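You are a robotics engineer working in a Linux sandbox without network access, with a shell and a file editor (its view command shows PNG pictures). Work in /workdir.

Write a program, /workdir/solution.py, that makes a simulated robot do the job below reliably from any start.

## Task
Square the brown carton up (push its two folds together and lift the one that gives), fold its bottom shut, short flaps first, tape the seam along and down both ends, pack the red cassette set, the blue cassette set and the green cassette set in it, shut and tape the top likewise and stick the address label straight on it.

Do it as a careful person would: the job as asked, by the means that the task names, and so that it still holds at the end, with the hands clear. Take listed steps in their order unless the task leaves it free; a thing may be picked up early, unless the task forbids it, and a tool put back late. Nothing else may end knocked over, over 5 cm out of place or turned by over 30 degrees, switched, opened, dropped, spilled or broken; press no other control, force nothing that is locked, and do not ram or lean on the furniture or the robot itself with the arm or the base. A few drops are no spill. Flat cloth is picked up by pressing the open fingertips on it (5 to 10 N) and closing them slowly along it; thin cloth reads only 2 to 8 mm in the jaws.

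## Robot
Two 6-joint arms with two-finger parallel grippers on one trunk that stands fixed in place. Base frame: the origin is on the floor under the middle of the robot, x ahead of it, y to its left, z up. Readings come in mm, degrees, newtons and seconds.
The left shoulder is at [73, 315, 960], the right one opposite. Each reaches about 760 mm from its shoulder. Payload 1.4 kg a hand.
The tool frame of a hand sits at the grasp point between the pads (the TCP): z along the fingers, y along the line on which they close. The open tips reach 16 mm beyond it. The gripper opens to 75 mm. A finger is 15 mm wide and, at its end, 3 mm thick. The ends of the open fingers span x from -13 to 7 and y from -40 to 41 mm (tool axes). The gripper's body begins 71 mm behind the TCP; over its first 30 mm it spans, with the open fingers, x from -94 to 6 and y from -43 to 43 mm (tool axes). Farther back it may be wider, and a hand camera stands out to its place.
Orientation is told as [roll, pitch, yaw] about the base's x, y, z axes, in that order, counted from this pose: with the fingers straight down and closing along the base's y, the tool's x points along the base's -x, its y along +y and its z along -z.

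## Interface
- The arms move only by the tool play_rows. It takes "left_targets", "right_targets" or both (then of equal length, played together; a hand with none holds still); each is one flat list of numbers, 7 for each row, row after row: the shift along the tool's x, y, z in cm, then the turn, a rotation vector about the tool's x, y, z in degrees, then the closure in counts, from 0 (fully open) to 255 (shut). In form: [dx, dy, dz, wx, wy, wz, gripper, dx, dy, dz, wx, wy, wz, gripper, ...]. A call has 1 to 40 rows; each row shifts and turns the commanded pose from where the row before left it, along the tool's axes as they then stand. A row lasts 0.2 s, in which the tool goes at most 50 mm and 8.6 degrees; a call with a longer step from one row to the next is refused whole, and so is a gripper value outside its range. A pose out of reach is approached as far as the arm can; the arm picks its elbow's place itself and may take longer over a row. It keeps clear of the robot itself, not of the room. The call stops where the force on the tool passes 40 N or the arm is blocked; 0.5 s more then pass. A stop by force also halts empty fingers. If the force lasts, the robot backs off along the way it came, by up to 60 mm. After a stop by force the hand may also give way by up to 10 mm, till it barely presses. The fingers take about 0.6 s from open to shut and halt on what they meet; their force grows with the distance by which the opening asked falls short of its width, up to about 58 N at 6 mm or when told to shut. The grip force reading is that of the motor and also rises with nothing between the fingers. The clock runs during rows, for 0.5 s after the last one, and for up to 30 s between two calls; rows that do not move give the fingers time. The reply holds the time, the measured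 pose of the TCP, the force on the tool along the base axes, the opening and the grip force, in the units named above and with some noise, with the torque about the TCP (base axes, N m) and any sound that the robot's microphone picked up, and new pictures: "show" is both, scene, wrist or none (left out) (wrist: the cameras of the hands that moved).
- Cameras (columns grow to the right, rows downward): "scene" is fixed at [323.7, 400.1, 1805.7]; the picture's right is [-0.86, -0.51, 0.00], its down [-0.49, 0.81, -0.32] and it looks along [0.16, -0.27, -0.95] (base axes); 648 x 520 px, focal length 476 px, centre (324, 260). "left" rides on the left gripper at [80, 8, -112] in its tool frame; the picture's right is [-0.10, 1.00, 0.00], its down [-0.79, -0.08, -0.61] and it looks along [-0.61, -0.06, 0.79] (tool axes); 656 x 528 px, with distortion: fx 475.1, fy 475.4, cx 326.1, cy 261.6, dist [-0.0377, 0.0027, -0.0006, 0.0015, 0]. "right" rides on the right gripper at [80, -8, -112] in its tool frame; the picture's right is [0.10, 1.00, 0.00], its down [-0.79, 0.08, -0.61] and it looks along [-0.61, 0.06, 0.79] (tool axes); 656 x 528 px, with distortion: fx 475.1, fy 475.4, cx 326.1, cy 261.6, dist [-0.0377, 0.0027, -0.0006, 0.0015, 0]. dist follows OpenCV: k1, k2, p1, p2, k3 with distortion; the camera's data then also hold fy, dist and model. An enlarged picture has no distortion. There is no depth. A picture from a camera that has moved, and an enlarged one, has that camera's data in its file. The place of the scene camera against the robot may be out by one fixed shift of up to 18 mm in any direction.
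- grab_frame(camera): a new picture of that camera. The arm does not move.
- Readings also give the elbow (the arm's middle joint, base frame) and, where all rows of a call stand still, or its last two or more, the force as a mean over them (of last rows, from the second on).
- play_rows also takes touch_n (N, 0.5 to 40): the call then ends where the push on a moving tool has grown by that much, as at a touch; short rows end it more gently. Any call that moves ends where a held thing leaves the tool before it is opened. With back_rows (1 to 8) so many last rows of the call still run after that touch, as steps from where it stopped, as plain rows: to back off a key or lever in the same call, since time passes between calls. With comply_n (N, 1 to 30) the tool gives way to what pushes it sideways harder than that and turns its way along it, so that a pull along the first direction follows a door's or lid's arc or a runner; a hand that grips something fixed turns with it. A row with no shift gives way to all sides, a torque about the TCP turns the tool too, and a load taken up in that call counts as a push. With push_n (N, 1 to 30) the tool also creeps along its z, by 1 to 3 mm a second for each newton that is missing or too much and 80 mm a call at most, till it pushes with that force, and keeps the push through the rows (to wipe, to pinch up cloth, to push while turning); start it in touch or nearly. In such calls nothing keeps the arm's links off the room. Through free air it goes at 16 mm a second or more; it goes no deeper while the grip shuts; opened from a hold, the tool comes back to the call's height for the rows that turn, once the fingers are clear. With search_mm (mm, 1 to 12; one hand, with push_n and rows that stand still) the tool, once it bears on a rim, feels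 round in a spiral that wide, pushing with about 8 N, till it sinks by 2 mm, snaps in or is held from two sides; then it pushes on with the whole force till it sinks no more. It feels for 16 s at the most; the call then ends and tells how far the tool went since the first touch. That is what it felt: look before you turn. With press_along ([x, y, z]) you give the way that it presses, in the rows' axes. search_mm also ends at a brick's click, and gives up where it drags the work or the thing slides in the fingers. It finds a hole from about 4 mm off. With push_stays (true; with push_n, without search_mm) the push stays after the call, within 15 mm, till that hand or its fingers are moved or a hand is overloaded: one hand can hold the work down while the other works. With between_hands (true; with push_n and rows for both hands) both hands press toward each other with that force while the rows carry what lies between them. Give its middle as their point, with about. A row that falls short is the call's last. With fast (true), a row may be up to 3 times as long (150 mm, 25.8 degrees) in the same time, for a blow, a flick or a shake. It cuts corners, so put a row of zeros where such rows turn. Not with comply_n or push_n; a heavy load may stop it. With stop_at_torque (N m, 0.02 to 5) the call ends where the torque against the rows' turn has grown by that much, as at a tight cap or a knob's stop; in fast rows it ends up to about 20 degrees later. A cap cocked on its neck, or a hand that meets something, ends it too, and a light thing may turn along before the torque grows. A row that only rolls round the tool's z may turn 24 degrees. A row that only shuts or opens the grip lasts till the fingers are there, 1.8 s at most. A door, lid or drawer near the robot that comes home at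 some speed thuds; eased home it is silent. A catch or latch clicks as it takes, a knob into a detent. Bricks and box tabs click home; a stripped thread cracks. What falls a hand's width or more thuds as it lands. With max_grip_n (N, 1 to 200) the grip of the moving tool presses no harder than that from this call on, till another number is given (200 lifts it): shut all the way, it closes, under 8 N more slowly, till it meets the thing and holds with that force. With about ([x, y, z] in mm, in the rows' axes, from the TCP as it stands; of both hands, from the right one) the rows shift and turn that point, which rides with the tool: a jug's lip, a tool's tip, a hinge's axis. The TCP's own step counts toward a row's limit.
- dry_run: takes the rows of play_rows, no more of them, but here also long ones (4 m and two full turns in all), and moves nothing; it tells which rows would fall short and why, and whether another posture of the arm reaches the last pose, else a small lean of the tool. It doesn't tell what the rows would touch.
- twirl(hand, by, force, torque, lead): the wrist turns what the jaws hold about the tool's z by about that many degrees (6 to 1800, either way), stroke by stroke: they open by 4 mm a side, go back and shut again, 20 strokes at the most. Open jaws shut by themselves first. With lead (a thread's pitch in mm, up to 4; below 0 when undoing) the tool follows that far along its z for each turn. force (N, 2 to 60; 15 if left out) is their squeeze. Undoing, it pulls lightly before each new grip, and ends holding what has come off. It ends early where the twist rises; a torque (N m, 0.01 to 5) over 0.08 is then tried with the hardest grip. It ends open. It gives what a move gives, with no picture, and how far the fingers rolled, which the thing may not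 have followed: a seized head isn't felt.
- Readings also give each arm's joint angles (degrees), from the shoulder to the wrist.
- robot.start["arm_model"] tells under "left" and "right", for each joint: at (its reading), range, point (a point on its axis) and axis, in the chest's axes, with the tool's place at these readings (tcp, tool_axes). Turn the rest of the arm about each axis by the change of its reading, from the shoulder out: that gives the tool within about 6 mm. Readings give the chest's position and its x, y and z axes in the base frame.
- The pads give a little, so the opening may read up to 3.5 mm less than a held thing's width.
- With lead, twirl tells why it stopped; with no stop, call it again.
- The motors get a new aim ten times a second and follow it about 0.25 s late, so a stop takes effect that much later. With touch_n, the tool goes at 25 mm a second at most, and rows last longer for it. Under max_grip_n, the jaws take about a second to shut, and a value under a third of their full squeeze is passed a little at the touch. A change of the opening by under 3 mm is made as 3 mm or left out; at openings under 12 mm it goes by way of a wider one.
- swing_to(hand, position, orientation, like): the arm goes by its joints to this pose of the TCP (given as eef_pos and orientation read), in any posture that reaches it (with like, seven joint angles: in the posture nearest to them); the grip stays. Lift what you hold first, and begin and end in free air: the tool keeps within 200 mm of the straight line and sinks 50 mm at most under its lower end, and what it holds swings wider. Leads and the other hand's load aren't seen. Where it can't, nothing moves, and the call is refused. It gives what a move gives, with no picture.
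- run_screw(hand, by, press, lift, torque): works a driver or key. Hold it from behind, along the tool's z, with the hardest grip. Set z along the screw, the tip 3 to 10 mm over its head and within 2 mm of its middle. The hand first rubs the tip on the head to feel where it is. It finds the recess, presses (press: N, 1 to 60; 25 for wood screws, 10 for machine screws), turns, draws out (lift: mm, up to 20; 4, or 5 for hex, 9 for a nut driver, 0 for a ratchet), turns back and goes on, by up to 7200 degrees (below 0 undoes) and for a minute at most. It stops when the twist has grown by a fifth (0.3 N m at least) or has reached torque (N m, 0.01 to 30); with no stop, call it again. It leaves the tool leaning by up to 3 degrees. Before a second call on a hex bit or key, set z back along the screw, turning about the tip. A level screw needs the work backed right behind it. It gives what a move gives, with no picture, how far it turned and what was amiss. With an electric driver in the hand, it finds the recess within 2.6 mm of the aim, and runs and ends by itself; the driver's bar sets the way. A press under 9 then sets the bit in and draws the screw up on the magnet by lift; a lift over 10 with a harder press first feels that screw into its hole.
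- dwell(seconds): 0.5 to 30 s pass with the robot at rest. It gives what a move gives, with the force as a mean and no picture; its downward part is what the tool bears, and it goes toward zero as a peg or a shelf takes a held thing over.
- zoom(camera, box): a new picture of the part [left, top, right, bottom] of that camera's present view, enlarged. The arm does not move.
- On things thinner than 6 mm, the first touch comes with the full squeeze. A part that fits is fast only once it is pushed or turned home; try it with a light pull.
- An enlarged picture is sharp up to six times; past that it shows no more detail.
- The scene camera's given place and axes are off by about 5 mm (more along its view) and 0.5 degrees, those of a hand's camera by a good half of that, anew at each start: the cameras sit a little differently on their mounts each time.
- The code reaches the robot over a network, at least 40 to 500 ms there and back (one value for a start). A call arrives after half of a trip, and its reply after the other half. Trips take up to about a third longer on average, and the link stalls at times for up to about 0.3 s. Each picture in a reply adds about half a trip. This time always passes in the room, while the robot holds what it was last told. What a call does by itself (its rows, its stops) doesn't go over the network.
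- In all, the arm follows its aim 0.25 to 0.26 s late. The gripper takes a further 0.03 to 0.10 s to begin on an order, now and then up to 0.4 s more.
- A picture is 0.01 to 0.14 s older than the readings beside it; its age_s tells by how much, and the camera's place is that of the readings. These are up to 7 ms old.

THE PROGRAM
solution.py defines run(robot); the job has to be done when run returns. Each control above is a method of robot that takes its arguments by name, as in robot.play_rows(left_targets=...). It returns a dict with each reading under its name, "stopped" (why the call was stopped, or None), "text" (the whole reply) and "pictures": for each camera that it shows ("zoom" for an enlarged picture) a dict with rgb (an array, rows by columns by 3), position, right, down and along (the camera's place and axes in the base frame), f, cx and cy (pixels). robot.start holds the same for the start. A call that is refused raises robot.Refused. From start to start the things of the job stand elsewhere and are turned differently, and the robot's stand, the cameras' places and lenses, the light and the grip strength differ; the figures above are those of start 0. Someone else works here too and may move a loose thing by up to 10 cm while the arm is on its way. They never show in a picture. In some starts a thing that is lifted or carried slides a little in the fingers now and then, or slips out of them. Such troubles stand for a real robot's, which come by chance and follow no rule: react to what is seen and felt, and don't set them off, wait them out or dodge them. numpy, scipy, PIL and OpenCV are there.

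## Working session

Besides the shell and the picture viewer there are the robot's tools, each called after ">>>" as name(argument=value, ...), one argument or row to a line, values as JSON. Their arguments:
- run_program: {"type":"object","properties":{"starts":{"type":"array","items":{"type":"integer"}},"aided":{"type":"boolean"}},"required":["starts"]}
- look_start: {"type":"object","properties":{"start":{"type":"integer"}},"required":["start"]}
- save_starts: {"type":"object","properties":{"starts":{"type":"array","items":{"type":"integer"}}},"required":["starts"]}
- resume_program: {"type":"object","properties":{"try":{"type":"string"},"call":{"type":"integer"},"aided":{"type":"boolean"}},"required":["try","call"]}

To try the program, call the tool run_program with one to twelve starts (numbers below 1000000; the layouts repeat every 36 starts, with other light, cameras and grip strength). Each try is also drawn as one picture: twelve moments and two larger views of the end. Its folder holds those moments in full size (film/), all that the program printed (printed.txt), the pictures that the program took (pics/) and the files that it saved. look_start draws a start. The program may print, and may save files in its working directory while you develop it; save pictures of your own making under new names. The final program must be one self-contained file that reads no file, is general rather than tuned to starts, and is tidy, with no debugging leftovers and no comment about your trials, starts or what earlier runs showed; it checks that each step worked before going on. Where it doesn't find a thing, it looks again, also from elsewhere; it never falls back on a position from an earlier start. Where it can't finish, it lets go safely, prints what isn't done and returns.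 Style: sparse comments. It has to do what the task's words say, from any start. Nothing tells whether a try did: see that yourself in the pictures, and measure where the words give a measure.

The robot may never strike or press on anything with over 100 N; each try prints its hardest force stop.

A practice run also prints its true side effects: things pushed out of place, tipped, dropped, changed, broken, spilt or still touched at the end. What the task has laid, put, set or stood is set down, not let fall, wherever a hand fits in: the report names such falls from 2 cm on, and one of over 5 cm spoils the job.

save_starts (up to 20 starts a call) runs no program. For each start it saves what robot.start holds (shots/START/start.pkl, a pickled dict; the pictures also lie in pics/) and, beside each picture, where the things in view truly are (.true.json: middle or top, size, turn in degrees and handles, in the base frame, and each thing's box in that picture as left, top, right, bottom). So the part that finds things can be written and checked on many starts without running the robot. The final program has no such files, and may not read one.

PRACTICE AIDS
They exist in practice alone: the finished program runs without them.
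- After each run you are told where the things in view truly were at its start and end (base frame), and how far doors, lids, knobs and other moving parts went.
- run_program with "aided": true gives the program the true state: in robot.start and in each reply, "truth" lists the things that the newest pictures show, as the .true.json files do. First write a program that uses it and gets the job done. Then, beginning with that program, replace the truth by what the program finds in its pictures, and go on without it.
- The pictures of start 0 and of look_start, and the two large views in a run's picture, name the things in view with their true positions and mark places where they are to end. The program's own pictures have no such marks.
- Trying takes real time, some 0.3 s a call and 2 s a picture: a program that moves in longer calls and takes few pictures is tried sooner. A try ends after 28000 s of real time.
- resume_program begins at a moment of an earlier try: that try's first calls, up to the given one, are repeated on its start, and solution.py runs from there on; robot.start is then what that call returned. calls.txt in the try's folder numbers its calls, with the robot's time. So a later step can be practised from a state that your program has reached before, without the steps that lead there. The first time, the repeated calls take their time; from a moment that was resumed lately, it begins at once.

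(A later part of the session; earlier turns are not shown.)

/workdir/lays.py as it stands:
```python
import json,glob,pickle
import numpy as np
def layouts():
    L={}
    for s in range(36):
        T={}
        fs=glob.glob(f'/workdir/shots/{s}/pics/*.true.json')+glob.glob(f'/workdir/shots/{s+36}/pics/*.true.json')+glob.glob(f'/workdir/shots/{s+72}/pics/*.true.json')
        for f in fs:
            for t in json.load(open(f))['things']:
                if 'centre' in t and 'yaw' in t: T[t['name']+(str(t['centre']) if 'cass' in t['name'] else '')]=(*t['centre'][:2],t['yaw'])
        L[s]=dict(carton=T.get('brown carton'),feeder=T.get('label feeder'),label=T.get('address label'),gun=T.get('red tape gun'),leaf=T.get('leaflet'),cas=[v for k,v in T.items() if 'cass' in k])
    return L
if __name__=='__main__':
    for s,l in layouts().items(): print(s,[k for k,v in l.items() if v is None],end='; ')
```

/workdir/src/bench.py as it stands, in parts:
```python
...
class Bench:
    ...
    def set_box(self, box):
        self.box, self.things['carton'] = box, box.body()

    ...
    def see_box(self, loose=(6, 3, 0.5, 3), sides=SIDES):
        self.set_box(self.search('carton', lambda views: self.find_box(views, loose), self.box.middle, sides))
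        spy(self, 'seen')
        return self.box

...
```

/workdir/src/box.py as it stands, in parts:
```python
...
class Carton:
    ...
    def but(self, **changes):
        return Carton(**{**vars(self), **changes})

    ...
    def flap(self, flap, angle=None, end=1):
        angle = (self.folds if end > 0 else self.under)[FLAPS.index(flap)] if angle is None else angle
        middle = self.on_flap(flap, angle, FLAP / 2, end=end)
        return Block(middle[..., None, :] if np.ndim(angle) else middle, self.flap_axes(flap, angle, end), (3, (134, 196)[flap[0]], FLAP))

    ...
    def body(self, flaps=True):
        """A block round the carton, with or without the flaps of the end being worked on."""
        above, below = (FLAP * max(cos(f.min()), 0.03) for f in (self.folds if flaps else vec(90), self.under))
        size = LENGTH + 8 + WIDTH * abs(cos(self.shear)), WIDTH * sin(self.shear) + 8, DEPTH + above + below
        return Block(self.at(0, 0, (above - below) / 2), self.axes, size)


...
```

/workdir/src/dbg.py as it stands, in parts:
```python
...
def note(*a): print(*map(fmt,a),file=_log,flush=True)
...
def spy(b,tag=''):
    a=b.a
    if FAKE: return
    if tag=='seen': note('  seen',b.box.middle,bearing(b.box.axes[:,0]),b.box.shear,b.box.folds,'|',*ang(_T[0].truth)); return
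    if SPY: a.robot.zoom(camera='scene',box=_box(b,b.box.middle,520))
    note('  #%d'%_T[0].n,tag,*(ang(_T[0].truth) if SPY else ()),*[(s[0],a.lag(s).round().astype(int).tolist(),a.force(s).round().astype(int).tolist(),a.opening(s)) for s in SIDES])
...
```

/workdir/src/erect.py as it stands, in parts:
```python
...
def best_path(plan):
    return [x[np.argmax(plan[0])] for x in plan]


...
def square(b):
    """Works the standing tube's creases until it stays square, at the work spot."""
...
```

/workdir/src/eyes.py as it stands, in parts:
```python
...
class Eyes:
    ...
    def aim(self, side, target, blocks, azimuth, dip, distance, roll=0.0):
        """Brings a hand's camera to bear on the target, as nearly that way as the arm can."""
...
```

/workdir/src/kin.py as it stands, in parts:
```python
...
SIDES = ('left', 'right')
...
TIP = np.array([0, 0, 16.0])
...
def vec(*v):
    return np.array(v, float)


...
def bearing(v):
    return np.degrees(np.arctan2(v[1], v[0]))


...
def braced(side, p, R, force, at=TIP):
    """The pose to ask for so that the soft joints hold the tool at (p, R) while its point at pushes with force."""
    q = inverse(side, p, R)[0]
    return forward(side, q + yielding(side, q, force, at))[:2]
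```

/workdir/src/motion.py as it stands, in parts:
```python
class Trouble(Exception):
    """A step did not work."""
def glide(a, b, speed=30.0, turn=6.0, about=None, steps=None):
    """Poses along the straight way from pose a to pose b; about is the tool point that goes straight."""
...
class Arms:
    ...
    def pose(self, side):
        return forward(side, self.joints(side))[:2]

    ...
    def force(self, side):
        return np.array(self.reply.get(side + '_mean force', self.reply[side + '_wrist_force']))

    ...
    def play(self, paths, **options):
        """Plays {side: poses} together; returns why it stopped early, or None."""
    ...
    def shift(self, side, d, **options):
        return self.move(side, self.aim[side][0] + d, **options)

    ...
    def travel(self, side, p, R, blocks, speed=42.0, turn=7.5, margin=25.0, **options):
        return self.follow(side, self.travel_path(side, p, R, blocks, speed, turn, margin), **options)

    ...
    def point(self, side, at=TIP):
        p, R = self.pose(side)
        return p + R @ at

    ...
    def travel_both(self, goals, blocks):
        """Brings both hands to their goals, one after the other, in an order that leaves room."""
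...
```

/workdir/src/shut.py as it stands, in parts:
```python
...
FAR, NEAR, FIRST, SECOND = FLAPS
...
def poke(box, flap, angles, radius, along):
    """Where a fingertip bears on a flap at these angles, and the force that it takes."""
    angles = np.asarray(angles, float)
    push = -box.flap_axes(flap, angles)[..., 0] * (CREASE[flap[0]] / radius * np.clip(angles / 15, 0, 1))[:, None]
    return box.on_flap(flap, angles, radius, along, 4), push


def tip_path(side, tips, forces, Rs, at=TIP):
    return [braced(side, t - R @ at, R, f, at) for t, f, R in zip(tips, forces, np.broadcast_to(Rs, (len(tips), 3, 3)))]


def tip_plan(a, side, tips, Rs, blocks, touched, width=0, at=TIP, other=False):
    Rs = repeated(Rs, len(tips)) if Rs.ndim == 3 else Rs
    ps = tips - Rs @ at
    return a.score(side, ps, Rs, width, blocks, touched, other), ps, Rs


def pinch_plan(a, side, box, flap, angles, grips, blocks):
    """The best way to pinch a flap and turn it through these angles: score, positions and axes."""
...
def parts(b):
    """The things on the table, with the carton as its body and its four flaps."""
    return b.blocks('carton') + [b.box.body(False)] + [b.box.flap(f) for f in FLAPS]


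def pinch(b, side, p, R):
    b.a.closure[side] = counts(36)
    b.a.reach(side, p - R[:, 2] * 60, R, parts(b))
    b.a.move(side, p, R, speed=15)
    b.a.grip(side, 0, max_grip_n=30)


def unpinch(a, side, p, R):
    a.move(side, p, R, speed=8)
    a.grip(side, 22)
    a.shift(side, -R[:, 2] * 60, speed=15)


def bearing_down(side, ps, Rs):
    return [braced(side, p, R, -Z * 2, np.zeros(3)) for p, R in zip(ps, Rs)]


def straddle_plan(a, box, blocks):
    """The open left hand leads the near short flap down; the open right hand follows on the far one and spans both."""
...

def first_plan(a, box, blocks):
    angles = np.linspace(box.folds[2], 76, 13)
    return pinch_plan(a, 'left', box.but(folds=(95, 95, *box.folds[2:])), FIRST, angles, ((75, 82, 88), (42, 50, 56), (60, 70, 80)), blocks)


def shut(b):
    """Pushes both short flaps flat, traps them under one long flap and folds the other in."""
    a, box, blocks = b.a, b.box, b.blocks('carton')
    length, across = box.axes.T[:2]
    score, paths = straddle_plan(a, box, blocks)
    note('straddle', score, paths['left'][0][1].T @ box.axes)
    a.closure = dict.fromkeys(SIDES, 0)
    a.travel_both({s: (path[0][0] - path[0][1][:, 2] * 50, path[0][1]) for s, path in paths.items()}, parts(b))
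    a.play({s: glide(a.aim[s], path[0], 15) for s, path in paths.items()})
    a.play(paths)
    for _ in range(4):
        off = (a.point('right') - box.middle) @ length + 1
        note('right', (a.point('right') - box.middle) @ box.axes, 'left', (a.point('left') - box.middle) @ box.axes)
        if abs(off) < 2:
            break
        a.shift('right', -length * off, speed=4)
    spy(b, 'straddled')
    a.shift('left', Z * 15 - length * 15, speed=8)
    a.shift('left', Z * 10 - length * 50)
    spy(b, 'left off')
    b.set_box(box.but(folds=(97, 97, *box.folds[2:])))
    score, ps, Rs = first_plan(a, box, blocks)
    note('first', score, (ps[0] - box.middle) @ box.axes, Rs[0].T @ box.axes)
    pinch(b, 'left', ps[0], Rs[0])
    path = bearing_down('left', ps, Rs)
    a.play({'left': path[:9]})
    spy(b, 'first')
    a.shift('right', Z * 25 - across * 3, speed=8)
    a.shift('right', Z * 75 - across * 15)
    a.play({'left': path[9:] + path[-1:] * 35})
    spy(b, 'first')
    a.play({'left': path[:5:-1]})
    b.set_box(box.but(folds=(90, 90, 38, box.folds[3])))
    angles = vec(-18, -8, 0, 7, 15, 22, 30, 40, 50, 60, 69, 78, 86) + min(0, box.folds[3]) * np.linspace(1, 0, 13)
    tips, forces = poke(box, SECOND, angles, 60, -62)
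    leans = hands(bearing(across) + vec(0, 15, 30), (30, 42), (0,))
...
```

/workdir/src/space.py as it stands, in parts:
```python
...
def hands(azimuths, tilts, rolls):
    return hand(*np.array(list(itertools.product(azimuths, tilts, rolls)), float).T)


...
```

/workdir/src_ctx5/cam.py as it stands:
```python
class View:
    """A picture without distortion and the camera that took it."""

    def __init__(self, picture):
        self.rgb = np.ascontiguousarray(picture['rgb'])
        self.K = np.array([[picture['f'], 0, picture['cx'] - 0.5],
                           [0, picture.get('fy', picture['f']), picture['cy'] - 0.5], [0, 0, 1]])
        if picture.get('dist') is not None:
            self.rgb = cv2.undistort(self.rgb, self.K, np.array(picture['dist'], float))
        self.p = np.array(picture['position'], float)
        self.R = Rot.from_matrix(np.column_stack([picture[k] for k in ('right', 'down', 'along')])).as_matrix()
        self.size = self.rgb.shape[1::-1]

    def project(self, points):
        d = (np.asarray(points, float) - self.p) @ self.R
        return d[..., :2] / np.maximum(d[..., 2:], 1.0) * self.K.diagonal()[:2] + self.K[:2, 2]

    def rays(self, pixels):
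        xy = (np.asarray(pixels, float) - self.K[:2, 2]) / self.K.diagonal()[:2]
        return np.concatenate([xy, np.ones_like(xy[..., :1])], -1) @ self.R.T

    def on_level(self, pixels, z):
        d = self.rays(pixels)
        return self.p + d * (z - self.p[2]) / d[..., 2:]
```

```bash
cd /workdir && cat src/flat.py; cat fake.py | head -80; cat an.py
```

```text
PARTING, LEDGE = np.arange(2, 28, 2.5), 98.0


def flat_point(pose, along, across, height=0.0):
    """A point by its distance from the flat carton's left fold, from the middle of its walls and from the table."""
    local = np.stack(np.broadcast_arrays(np.subtract(along, 100), across, height), -1)
    return vec(*pose[:2], TABLE) + local @ rot(Z, pose[2]).T


def flat_pose(box):
    return vec(*(box.wall((1, -1))[0][:2]), bearing(box.axes[:, 0]))


def lower_tip(R):
    """The end of the lower finger of an open hand."""
    return vec(0, -40.5 * np.sign(R[2, 1]), 16)


def parting_plan(a, pose, blocks):
    """The left hand on the lowest flap's ledge and the right hand raising the right fold a little: score and paths."""
    yaw, angles = pose[2], PARTING
    tips = flat_point(pose, 200 + 135 * cos(angles) + 4.7 * sin(angles), -15, 135 * sin(angles) - 4.7 * cos(angles))
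    azimuth, roll = np.array(list(itertools.product((-30, -15, -45, 0), (70, -90))), float).T
    Rs = repeated(hand(yaw + 180 + azimuth, 45, roll), len(angles))
    ends = np.r_[flat_point(pose, 365, -15, (6, 40)), tips[-1:]] - Rs[:, :3] @ TIP
    score = a.score('right', ends, Rs[:, :3], 0, blocks[1:], blocks[:1], other=False)
    plans = {'right': (np.minimum(score, 10) - np.abs(azimuth + 30) / 20 - (roll < 0), tips - Rs @ TIP, Rs)}
    Rs = repeated(hands([yaw + 90], (50, 46), [90]), len(angles))
    ps = flat_point(pose, LEDGE, np.linspace(-135, -110, len(angles)), 4) - Rs @ lower_tip(Rs[0, 0])
    plans['left'] = np.minimum(a.score('left', ps, Rs, 75, blocks[1:], blocks[:1], other=False), (10, 9)), ps, Rs
    return a.pair(plans, (75, 0))


def pushing_plan(a, pose, shear, blocks):
    """A fingertip against each fold while the right one rises, till the walls are well past square."""
    u, angles = heading(pose[2]), np.r_[np.linspace(min(shear, 50), 60, 13), np.arange(65, 123, 5)]
    late = np.clip((angles - 60) / 30, 0, 1)
    radius = 140 - 15 * late
    tips = {'left': flat_point(pose, np.full(len(angles), -6), 0, 4),
            'right': flat_point(pose, 208 + radius * cos(angles), 0, radius * sin(angles) + np.maximum(14 * late - 10, 6 - radius * sin(angles)))}
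    leans = {'left': np.interp(angles, (45, 120), (18, 58)), 'right': np.interp(angles, (75, 120), (0, -25))}
    tilt, roll = np.array(list(itertools.product((0, -10, -20, 10), (90, -90))), float).T[..., None]
    plans = {}
    for side in SIDES:
        Rs = rot(u, -tilt * (side == 'right')) @ hand(pose[2], leans[side], roll)
        ps = tips[side] - Rs @ TIP
        plans[side] = a.score(side, ps[:, ::4], Rs[:, ::4], 0, blocks[1:], blocks[:1], other=False) - np.abs(tilt[:, 0]) / 10, ps, Rs
    return *a.pair(plans), angles


def swept(pose):
    """The room that the flat carton takes at a pose and while it is opened there."""
    return [Block(flat_point(pose, along, across, 40), pose[2], (*size, 80))
            for along, across, size in ((130, 0, (430, 250)), (115, -160, (200, 120)), (-100, 0, (200, 240)))]


def opening_place(b):
    """The pose at which the flat carton is best opened and stood up."""
    now, fixed = flat_pose(b.box), b.blocks('carton', *ORDER)
    poses = [now] + [vec(x, y, yaw) for x in range(420, 541, 30) for y in range(-90, 301, 30) for yaw in (-90, -75, -105, -60, -120)]
    sets = np.array([outline(b.things[c]) for c in ORDER])
    cost = lambda p: (norm(p[:2] - (465, 70)) / 60 + abs(p[2] + 90) / 15 + (p is not now) * (2 + norm(p - now) / 150)
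                      + (gap(sets, swept(p)) < 0).sum() * (0.7 + max(0, p[1] + 520 - b.table[1]) / 30))
    best = -np.inf, now
    for pose in sorted(poses, key=cost):
        margin = 0 if pose is now else 14
        if gap(outline(swept(pose)[0]), fixed[1:]) < margin + 5 or inside(b.table, flat_point(pose, (0, 115, 340), (-100, -145, -100))).min() < margin:
            continue
        score = min(parting_plan(b.a, pose, fixed)[0], pushing_plan(b.a, pose, 12, fixed)[0])
        if score > best[0]:
            score = min(score, standing_plan(b.a, lying(*pose, 65), b.spot, fixed)[0])
            best = max(best, (score, pose), key=lambda option: option[0])
        if score > 5 + margin / 7:
            break
    return best[1]


def slide_track(b, goal, blocks):
    """Poses along which the flat carton can slide to the goal."""
    now, random = flat_pose(b.box), np.random.default_rng(0)
    goal = vec(*goal[:2], now[2] + wrap(goal[2] - now[2]))
    rim = outline(Block((70, 0, TABLE + 10), 0, (340, 240, 0)), 25)[:, :3]

    def clear(poses):
        points = np.pad(poses[:, None, :2], ((0, 0), (0, 0), (0, 1))) + rim @ np.swapaxes(rot(Z, poses[:, 2]), 1, 2)
        return np.minimum(gap(np.pad(points, ((0, 0), (0, 0), (0, 1))), blocks), inside(b.table, points.mean(1), (100, 150)))

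    ends, options = clear(np.array([now, goal])), []
    for attempt in range(300):
        between = now + (goal - now) * random.uniform(0.2, 0.8, 3) + random.normal(0, (40, 70, 8)) if attempt else (now + goal) / 2
        legs = [np.linspace(p, q, int(max(norm(q[:2] - p[:2]) / 12, abs(q[2] - p[2]) / 3)) + 2) for p, q in ((now, between), (between, goal))]
        track = np.concatenate([legs[0], legs[1][1:]])
        need = np.minimum(22, (ends + 1.5 * np.abs(np.arange(len(track))[:, None] - (0, len(track) - 1))).min(1))
        options.append((len(track) + 5 * max(0, (need - clear(track)).max() - 1), attempt, track))
    return min(options)[2]


def slide(b, track):
    """Presses on the flat carton with both hands and moves it along the track."""
    a, plans, turn = b.a, {}, -track[len(track) // 2, 2]
    for side in SIDES:
        Rs = repeated(hands(range(-90, 91, 30), (8, 25, 42), range(-90, 91, 45)), len(track))
        points = [np.clip(170 * heading(turn - 90 * SIGN[side] + d), (-140, -95, 0), (140, 95, 0)) * f for d in (0, -30, 30) for f in (1, 0.7)]
        tips = np.array([[flat_point(pose, 170 + x, y, 11) for pose in track] for x, y, _ in points])
        ps, Rs = (tips[:, None] - Rs @ TIP).reshape(-1, len(track), 3), np.tile(Rs, (len(points), 1, 1, 1))
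        step = -max(1, len(track) // 3)
        score = np.minimum(a.score(side, ps[:, ::step], Rs[:, ::step], 0, b.blocks('carton'), other=False), 7)
        on_table = np.repeat(inside(b.table, tips).min(1) > 20, len(ps) // len(points))
        plans[side] = score - 20 * ~on_table - 4 * Rs[:, 0, 2, 2] + np.repeat(norm(points) / 60, len(ps) // len(points)), ps, Rs
    score, plans = a.pair(plans, count=60)
    note('slide', score, track[0], track[-1])
    a.closure = dict.fromkeys(SIDES, 255)
    height = WIDTH * sin(b.box.shear)
    a.travel_both({s: (ps[0] + Z * (20 + height), Rs[0]) for s, (ps, Rs) in plans.items()}, b.blocks())
    if carton_moved(b):
        return
    paths = {}
    for side, (ps, Rs) in plans.items():
        a.shift(side, -Z * (8 + height), speed=15)
        touch = a.feel(side, -Z, 30)
        drop = Z * (touch - ps[0] - Rs[0] @ TIP)[2] if touch is not None else 0
        paths[side] = [braced(side, p + drop, R, -Z * 8) for p, R in zip(ps, Rs)]
        a.move(side, *paths[side][0], speed=5)
    a.play({s: path + [(path[-1][0] + 7 * unit(path[-1][0] - path[-2][0]), path[-1][1])] for s, path in paths.items()})
    a.play({s: glide(a.aim[s], (ps[-1] + Z * 45, Rs[-1]), 12) for s, (ps, Rs) in plans.items()})
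    b.set_box(lying(*track[-1], b.box.shear))


def see_lying(b, *shears):
    """Finds the lying carton again; its walls may stand at any of these angles."""
    pose, others = flat_pose(b.box), b.solids('carton')

    def find(views):
        fitted = lambda guesses: best_fit(lambda k: lying(*k).plates(), guesses, (10, 10, 4, 5), views, 'card', others, 10, least=0.72)
        found, guesses = fitted([(*pose, shear) for shear in shears]), []
        for shear in shears if found is None else ():
            for x, y, yaw in locate([(plan_of(views, 'card', 10 + 70 * sin(shear), others), (200 + 140 * cos(shear), 240))], count=1):
                yaw = pose[2] + wrap(yaw - pose[2], 180)
                guesses.append((*(vec(x, y, 0) - 70 * cos(shear) * heading(yaw))[:2], yaw, shear))
        return fitted(guesses) if guesses else found

    found = b.search('carton', find, b.box.middle)
    b.set_box(lying(*found[:3], max(found[3], 2)))
    spy(b, 'seen')


def carton_moved(b):
    """With the hands about to touch the lying carton: whether it is no longer where it was seen."""
    views, pose = [b.e.hand(s) for s in SIDES] + [b.e.scene(b.box.middle, 520)], flat_pose(b.box)
    now, support, length = fit(lambda k: lying(*k, b.box.shear).plates(), pose, (4, 4, 1.5), views, 'card', b.solids('carton'), 10)
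    note('moved?', now - pose, support, length)
    if length > 100 and (support < 0.6 or norm(now - pose) > 8):
        b.a.play({s: glide(b.a.aim[s], (b.a.aim[s][0] + Z * 40, b.a.aim[s][1])) for s in SIDES})
        return True
    return False


def bring_carton(b):
    """Clears the cassette sets away and slides the flat carton to where it can be opened."""
    for _ in range(7):
        goal = opening_place(b)
        track = slide_track(b, goal, b.blocks('carton', *ORDER)[1:])
        zones = swept(goal) + [Block(flat_point(p, 170, 0, 40), p[2], (385, 285, 80)) for p in track[1:]]
        zones += [Block(s.middle, yaw, (430, 178, 400)) for s in (b.spot, b.packing_spot) for yaw in (0, 45, 90, 135)]
        in_way = sorted((c for c in ORDER if gap(outline(b.things[c]), zones) < -12), key=lambda c: -b.things[c].middle[1])
        note('bring', flat_pose(b.box), goal, len(track), in_way)
        if in_way:
            b.a.park('right', b.blocks())
        for colour in in_way:
            stage(b, colour, zones)
        if norm(track[-1] - track[0]) > 1:
            slide(b, track[np.abs(track[:, 2] - track[0, 2]) <= 62])
        elif not in_way:
            return
        see_lying(b, b.box.shear, 2)
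    raise Trouble('the carton does not get to where it can be opened')


def touch_table(a, side, at=TIP):
    """Lowers a fingertip onto the table; returns the height at which it reads there."""
    a.shift(side, -Z * (a.point(side, at)[2] - TABLE - 15), speed=15)
    touch = a.feel(side, -Z, 32, 4, at)
    if touch is None:
        raise Trouble('the table is not where it was seen')
    a.move(side, touch + Z * 7 - a.aim[side][1] @ at, speed=6)
    return touch[2] - TABLE


def find_ledge(a, pose, R):
    """Slides a left fingertip in over the lowest flap, which stands out a little, and sets it down there."""
    at = lower_tip(R)
    level, height = touch_table(a, 'left', at), 5.3
    for attempt in range(5):
        for across in (-135, -123, -117, -111 + 2 * attempt):
            tip = flat_point(pose, LEDGE, across, level + height)
            a.move('left', tip - R @ at + a.lag('left', at) * (across > -130), speed=5)
            a.settle('left', tip, at, 0.7, Z)
        tip = a.feel('left', -Z, 15, 3, at)
        landing = 0 if tip is None else tip[2] - TABLE - level
        note('ledge', level, height, landing, (a.point('left', at) - flat_point(pose, LEDGE, 0)) @ rot(Z, pose[2]))
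        if 1.5 < landing < 5.5:
            return tip
        height += 1.2 * np.sign(3.5 - landing)
        a.shift('left', -R[:, 2] * 16, speed=6)
    return None


def part_layers(b):
    """Flat, the folds take more push than these arms have: holds the lowest flap down and raises the right fold a little."""
    a, pose = b.a, flat_pose(b.box)
    score, plans = parting_plan(a, pose, b.blocks('carton'))
    lean, (ps, Rs), u = plans['left'][1][0], plans['right'], heading(pose[2])
    note('part', score, Rs[0][:, 2], lean[:, 2])
    a.closure, at = {'left': 0, 'right': 255}, lower_tip(lean)
    a.travel_both({'left': (flat_point(pose, LEDGE, -135, 35) - lean @ at, lean), 'right': (flat_point(pose, 365, -15, 35) - Rs[0] @ TIP, Rs[0])}, b.blocks())
    if carton_moved(b):
        return False
    for side in SIDES:
        a.level(side)
    level, tip = touch_table(a, 'right'), find_ledge(a, pose, lean)
    if tip is not None:
        a.move('left', *braced('left', tip + Z * 2 - lean @ at, lean, -Z * 11, at), speed=3)
        low = flat_point(pose, 352, -15, level + 1)
        a.move('right', low - Rs[0] @ TIP, speed=6)
        a.settle('right', low)
        trim = a.lag('right') + Z * level
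        path = [braced('right', p + trim, R, -4 * (u * cos(angle) + Z * sin(angle))) for p, R, angle in zip(ps, Rs, PARTING)]
        a.move('right', *path[0], speed=5)
        note('under', level, (a.point('right') - flat_point(pose, 0, 0)) @ rot(Z, pose[2]), (a.point('left', at) - flat_point(pose, LEDGE, 0)) @ rot(Z, pose[2]))
        a.play({'right': path + path[-1:] * 10})
        spy(b, 'lifted')
        a.play({'right': path[:4:-1] + [(ps[5] + trim + u * 25, Rs[0])]})
        a.move('left', tip + Z * 3 - heading(pose[2] + 90) * 4 - lean @ at, lean, speed=4)
        a.shift('left', Z * 4 - heading(pose[2] + 90) * 14, speed=6)
    a.play({s: glide(a.aim[s], (a.aim[s][0] - a.aim[s][1][:, 2] * 50, a.aim[s][1])) for s in SIDES})
    return tip is not None


def push_folds(b):
    """Pushes the two folds together and lifts the right one as it gives."""
    a, pose = b.a, flat_pose(b.box)
    score, plans, angles = pushing_plan(a, pose, b.box.shear, b.blocks('carton'))
    note('push', score, [Rs[0][:, 2] for _, Rs in plans.values()])
    inward = {s: heading(pose[2]) * -SIGN[s] for s in SIDES}
    a.closure = dict.fromkeys(SIDES, 255)
    a.travel_both({s: (ps[0] - inward[s] * 22 + Z * 30, Rs[0]) for s, (ps, Rs) in plans.items()}, b.blocks())
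    if carton_moved(b):
        return False
    a.level('left')
    lift = {'left': Z * (touch_table(a, 'left') - 4), 'right': Z * 3}
    a.play({s: glide(a.aim[s], (ps[0] - inward[s] * 15 + lift[s], Rs[0]), 8) for s, (ps, Rs) in plans.items()})
    pushes = np.minimum(11, 3.6 / sin(np.minimum(angles, 90)))
    paths = {s: [braced(s, p + lift[s], R, inward[s] * f - Z * 2 * (s == 'left')) for p, R, f in zip(ps, Rs, pushes)] for s, (ps, Rs) in plans.items()}
    a.play({s: glide(a.aim[s], path[0], 4) for s, path in paths.items()})
    a.play({s: path[:1] * 2 + path + path[-1:] * 10 for s, path in paths.items()})
    spy(b, 'over')
    ps, Rs = plans['right']
    a.play({'right': list(zip(ps, Rs))[:10:-2] + [(ps[10] + Z * 50 - inward['right'] * 20, Rs[10])]})
    a.shift('left', Z * 30 - inward['left'] * 30)
    return True


def make_room(b):
    see_lying(b, 2)
    bring_carton(b)


def open_carton(b):
    """Opens the flat carton into a tube that lies on its front wall."""
    parted = False
    for _ in range(9):
        bring_carton(b)
        pose, before = flat_pose(b.box), b.box.shear
        if before < 9 and not parted:
            parted = part_layers(b)
            see_lying(b, 6, 14)
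            continue
        if push_folds(b):
            b.things['carton'], parted = Block(flat_point(pose, 130, 0, 75), pose[2], (280, 250, 150)), False
            see_lying(b, 60, 45, 25, before)
        else:
            see_lying(b, before)
        if b.box.shear > 48:
            return
    raise Trouble('the carton does not open')
# kinematic dry run of solution.py: fake.py START... (perception = truth)
import os,sys,pickle,copy,inspect,time
import numpy as np
from lays import layouts
L=layouts(); os.makedirs('/tmp/fk',exist_ok=True); os.chdir('/tmp/fk')
def one(st):
    g={}; exec(compile(open('/workdir/solution.py').read(),'/workdir/solution.py','exec'),g); g['FAKE']=True; g['_log']=open(f'/tmp/fk/{st}.txt','w')
    to_rpy=lambda R: g['Rot'].from_matrix(R@g['DOWN']).as_euler('xyz',degrees=True); vec=g['vec']; note=g['note']
    class Fake:
        class Refused(Exception): pass
        def __init__(s):
            s.r=pickle.load(open(f'/workdir/shots/{st}/start.pkl','rb')); s.pics=s.r['pictures']; s.r['stopped']=None; s.P={}; s.rows=0
            for k in g['SIDES']: s.set(k,*g['read_pose'](k,np.array([-40,-5,88,75,90,0.])))
            s.start=s.r
        def put(s,r):
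            s.r={**r,'pictures':s.pics}
            for k in g['SIDES']: s.set(k,np.array(r[k+'_eef_pos']),g['from_rpy'](r[k+'_orientation']))
        def set(s,k,p,R): s.P[k]=(p,R); s.r={**s.r,k+'_eef_pos':list(p),k+'_orientation':list(to_rpy(R))}
        def play_rows(s,**kw):
            names=' '.join(f.function for f in inspect.stack(0)[:9])
            for k in g['SIDES']:
                rows=kw.get(k+'_targets')
                if not rows: continue
                p,R=s.P[k]; worst=(99,)
                for i,r in enumerate(np.reshape(rows,(-1,7))):
                    if np.linalg.norm(r[:3])>5 or np.linalg.norm(r[3:6])>8.6: note('!!LONG',k,i,r)
                    p=p+R@r[:3]*10; R=R@g['from_rotvec'](r[3:6]); q=g['read_joints'](k,p,R); room=np.minimum(q-g['LIMITS'][:,0],g['LIMITS'][:,1]-q).min()
                    room=min(room,np.linalg.norm(g['read_pose'](k,q)[0]-p)*-1+50*(np.linalg.norm(g['read_pose'](k,q)[0]-p)<.5))
                    if room<worst[0]: worst=(room,i,p.round(),q.round())
                if worst[0]<1.5: note('!!REACH',names[16:70],k,worst)
                s.set(k,p,R); w=75*(1-r[6]/255)
                if abs(w-s.r.get('w'+k,-9))>1: s.r[k+'_opening']=max(w,36 if 'cassette' in names else 22 if 'gun' in names else 1.5)
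                s.r['w'+k]=w
            s.r={**s.r,'time':s.r['time']+.5+.2*len(rows or kw['left_targets'])/7}
            return s.r
        def zoom(s,**k): return {**s.r,'pictures':{'zoom':s.pics['scene']}}
        def __getattr__(s,n): return lambda **k: s.r
    def feel(s,side,way,far,step=5,at=g['TIP']):
        s.shift(side,way*far*.5); return s.point(side,at)
    g['Arms'].feel=feel
    g['fit']=lambda shape,guess,*a,**k:(np.array(guess,float),1.,500.)
    def view(s,src,pic):
        v=g['View'](s.a.robot.start['pictures']['scene'],src); v.reset(vec(150,145,130)); return v
    g['Eyes'].view=view
    if 'Roller' in g:
        g['Roller'].line_up=lambda *a:0; g['Roller'].miss=lambda *a:np.zeros(3); f0=g['Roller'].follow; g['Roller'].follow=lambda s,w:f0(s,w)+9
    g['Eyes'].place=lambda s,v:v
    def stock(b):
        l=L[st%36]; l['carton']=l['carton'] or (450,20,-90); f=l['feeder'] or (l['carton'][0]-20,l['carton'][1]-380,-90); lab=l['label'] or (*(vec(*f[:2])-26*g['heading'](f[2]+90)[:2]),f[2])
        b.table=(f[0]-105,max(c[1] for c in l['cas'])+200,-790)
        lf=l['leaf'] or (b.table[0]+570,0,-90); b.things['leaflet']=g['easel']((lf[0]-96,lf[1]),lf[2],470)
        b.set_gun(vec(*(l['gun'] or (f[0]+175,f[1]-40,-90)))); b.set_box(g['lying'](*l['carton'])); b.set_label(vec(*lab))
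        cs=l['cas']+[(420,560,0),(330,560,0)]
        b.things.update({c:g['cassette'](*p) for c,p in zip(g['ORDER'],cs)})
    g['STEPS'][0]=('stock',stock)
    g['find_gun']=lambda *a:g['_B'][0].gun; g['find_label']=lambda *a:g['_B'][0].label
    t=time.time(); r=Fake()
    try: g['run'](r); end='ok'
    except Exception as e: end=repr(e)
    txt=open(f'/tmp/fk/{st}.txt').read()
    if len(sys.argv)==2: print(txt[-5000:])
    print(st,end,'%.0fs cpu %.0fs sim'%(time.time()-t,r.r['time']),txt.count('!!'),'!!',flush=True)
if __name__=='__main__':
    S=[int(x) for x in sys.argv[1:]] or range(36)
    if len(S)>1:
        import multiprocessing as mp
        with mp.Pool(2) as p: p.map(one,S,1)
    else: one(S[0])
import pickle,numpy as np,itertools
src=open('/workdir/solution.py').read().replace("open('log.txt','w')","__import__('sys').stdout")
exec(compile(src,'/workdir/solution.py','exec'),globals())
class R0: start=pickle.load(open('/workdir/shots/13/start.pkl','rb'))
a=Arms(R0); B=[TABLE_TOP,easel((658,-1),-98,470),Block((325,-416,777),-71,(122,144,76)),Block((538,-452,769),-99,(307,125,58))]
def why(side,ps,Rs,blocks,width=10,load=None,touched=()):
    q,room=inverse(side,ps,Rs); b=arm_balls(side,q,width,load)
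    for i in range(len(ps)):
        d=np.array([k.distance(b[i,:,:3])-b[i,:,3] for k in list(blocks)+ROBOT_BODY]); d[len(blocks):,:4]=99; k,j=np.unravel_index(d.argmin(),d.shape)
        print('  ',side[0],i,ps[i].round().astype(int).tolist(),'q',q[i].round().astype(int).tolist(),'room',int(room[i]),'gap',int(d.min()),'block',k,'ball',j,'touched',int(gap(arm_balls(side,q[i],width,tips=False),touched)))
__all__=[k for k in globals() if not k.startswith('__')]
```

```bash
cd /workdir && python3 - <<'EOF'
s=open('src/shut.py').read()
i=s.index('def first_plan')
s=s[:i]+'''def first_plan(a, box, blocks):
    angles = np.linspace(box.folds[2], 76, 13)
    shut_short = box.but(folds=(95, 95, *box.folds[2:]))
    return *pinch_plan(a, 'left', shut_short, FIRST, angles, ((75, 82, 88), (42, 50, 56), (60, 70, 80)), blocks), angles


def fold_short(b):
    """Pushes both short flaps flat; the right hand stays on them."""
    a, box = b.a, b.box
    length = box.axes[:, 0]
    score, paths = straddle_plan(a, box, b.blocks('carton'))
    note('straddle', score, paths['left'][0][1].T @ box.axes)
    a.closure = dict.fromkeys(SIDES, 0)
    a.travel_both({s: (path[0][0] - path[0][1][:, 2] * 50, path[0][1]) for s, path in paths.items()}, parts(b))
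    if b.box_moved():
        return False
    a.play({s: glide(a.aim[s], path[0], 15) for s, path in paths.items()})
    a.play(paths)
    for _ in range(4):
        off = (a.point('right') - box.middle) @ length + 1
        note('right', (a.point('right') - box.middle) @ box.axes, 'left', (a.point('left') - box.middle) @ box.axes)
        if abs(off) < 2:
            break
        a.shift('right', -length * off, speed=4)
    spy(b, 'straddled')
    a.shift('left', Z * 15 - length * 15, speed=8)
    a.shift('left', Z * 10 - length * 50)
    b.set_box(box.but(folds=(97, 97, *box.folds[2:])))
    return True


def fold_long(b, straddled):
    """The left hand folds one long flap over the short ones and holds it while the right hand folds the other."""
    a, box, blocks = b.a, b.box, b.blocks('carton')
    across = box.axes[:, 1]
    score, ps, Rs, bends = first_plan(a, box, blocks)
    note('first', score, (ps[0] - box.middle) @ box.axes, Rs[0].T @ box.axes)
    pinch(b, 'left', ps[0], Rs[0])
    path, (low, high) = bearing_down('left', ps, Rs), np.searchsorted(bends, (42, 60))
    a.play({'left': path[:low + 2]})
    if straddled:
        a.shift('right', Z * 25 - across * 3, speed=8)
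        a.shift('right', Z * 75 - across * 15)
    a.play({'left': path[low + 2:] + path[-1:] * 35 + path[high:][::-1]})
    spy(b, 'first')
    b.set_box(box.but(folds=(90, 90, bends[high], box.folds[3])))
    angles = vec(-18, -8, 0, 7, 15, 22, 30, 40, 50, 60, 69, 78, 86) + min(0, box.folds[3]) * np.linspace(1, 0, 13)
    tips, forces = poke(box, SECOND, angles, 60, -62)
    leans = hands(bearing(across) + vec(0, 15, 30), (30, 42), (0,))
    score, _, axes = best_path(tip_plan(a, 'right', tips, leans, blocks, [box.flap(SECOND, angles), box.body(False)]))
    note('second', score, axes[0].T @ box.axes)
    pushing = tip_path('right', tips, forces, axes)
    a.closure['right'] = 255
    a.travel('right', *pushing[0], parts(b))
    yielding_at = np.interp(angles, (25, 42), (high, low)).round().astype(int)
    holding_back = [braced('left', ps[i], Rs[i], -Z * 2 - f * (0.85, 0.85, 0), np.zeros(3)) for i, f in zip(yielding_at, forces)]
    start = a.pose('left')[0]
    for i, j in ((0, 6), (6, 9), (9, 11), (11, 13)):
        a.play({'right': pushing[i:j], 'left': holding_back[i:j]})
        spy(b, 'second %d' % angles[j - 1])
        note('     left moved', (a.pose('left')[0] - start) @ box.axes, 'right off', (a.point('right') - tips[j - 1]) @ box.axes, 'F', a.force('right') @ box.axes, a.force('left') @ box.axes)
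    a.play({'right': pushing[-1:] * 15})
    spy(b, 'second')
    a.play({'right': list(zip(tips - axes @ TIP, axes))[:3:-1], 'left': path[low:low + 1]})
    unpinch(a, 'left', ps[max(low - 1, 0)], Rs[max(low - 1, 0)])
    a.shift('right', Z * 40 - across * 20)


def shut(b):
    """Folds the upper end's flaps in, the short ones first, till the long ones stay leaning over them."""
    for _ in range(5):
        square(b)
        trapped = b.box.folds[:2].min() > 72
        if trapped and b.box.folds[2:].min() > 28:
            return
        if trapped or fold_short(b):
            fold_long(b, not trapped)
            b.set_box(b.box.but(folds=(85, 85, 39, 44)))
            b.see_box((8, 5, 1, 12), folds=[(85, 85, 25, 15), (55, 55, 25, 25)])
    raise Trouble('the flaps do not stay folded')
'''
open('src/shut.py','w').write(s)
EOF
cat src/cam.py
```

```text
# Hue, half its width, least and most saturation, least and most brightness, all against the table's grey.
COLOURS = {'red': (-8, 17, 0.25, 9, -2.2, 9), 'green': (-143, 25, 0.2, 9, -1.8, 9), 'blue': (120, 25, 0.25, 9, -1.6, 9),
           'card': (-58, 13, 0.22, 0.75, -1.4, 9), 'tape': (-66, 12, 0.68, 9, -1.7, 9),
           'dark': (0, 999, -9, 0.35, -9, -0.7), 'paper': (0, 999, -9, 0.2, -0.3, 9)}


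def within(x, low, high, soft):
    return np.clip(np.minimum(x - low, high - x) / soft + 0.5, 0, 1)


class View:
    """A picture without distortion and the camera that took it."""

    def __init__(self, picture, source):
        self.source, self.rgb = source, np.ascontiguousarray(picture['rgb'])
        self.K = np.array([[picture['f'], 0, picture['cx'] - 0.5],
                           [0, picture.get('fy', picture['f']), picture['cy'] - 0.5], [0, 0, 1]])
        if picture.get('dist') is not None:
            self.rgb = cv2.undistort(self.rgb, self.K, np.array(picture['dist'], float))
        self.p = np.array(picture['position'], float)
        self.R = Rot.from_matrix(np.column_stack([picture[k] for k in ('right', 'down', 'along')])).as_matrix()

    def reset(self, white):
        self.free = np.pad(np.ones(np.subtract(self.rgb.shape[:2], 8), np.float32), 4)
        self.white, self.masks = white, {}

    def project(self, points):
        d = (np.asarray(points, float) - self.p) @ self.R
        return d[..., :2] / np.maximum(d[..., 2:], 1e-3) * self.K.diagonal()[:2] + self.K[:2, 2]

    def rays(self, pixels):
        xy = (np.asarray(pixels, float) - self.K[:2, 2]) / self.K.diagonal()[:2]
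        return np.concatenate([xy, np.ones_like(xy[..., :1])], -1) @ self.R.T

    def sample(self, image, points):
        """The image's values at a grid of points in space; zero outside the picture."""
        return cv2.remap(image, np.clip(self.project(points), -9, 9999).astype(np.float32), None, cv2.INTER_LINEAR)

    def hide(self, balls):
        """Marks the part of the picture that a solid round these balls covers."""
        balls = balls[(balls[:, :3] - self.p) @ self.R[:, 2] > balls[:, 3] / 2 + 8]
        if len(balls):
            ring = rot(Z, np.arange(0, 360, 30)) @ X @ self.R.T
            pixels = self.project(balls[:, None, :3] + ring * (balls[:, 3:, None] * 1.1 + 2)).reshape(-1, 2)
            cv2.fillConvexPoly(self.free, cv2.convexHull(np.clip(pixels, -2e4, 2e4).astype(np.int32)), 0)

    def tones(self):
        return np.log((cv2.GaussianBlur(self.rgb.astype(np.float32), (0, 0), 0.8) + 8) / (self.white + 8).astype(np.float32))

    def mask(self, colour):
        """How well each pixel has that colour, from 0 to 1."""
        if colour not in self.masks:
            r, g, b = np.moveaxis(self.tones(), -1, 0)
            hue, width, pale, rich, dim, bright = COLOURS[colour]
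            self.masks[colour] = (within(wrap(np.degrees(np.arctan2(b - g, r - g)) - hue), -width, width, 8)
                                  * within(np.hypot(r - g, b - g), pale, rich, 0.12) * within(g, dim, bright, 0.3))
        return self.masks[colour]
```

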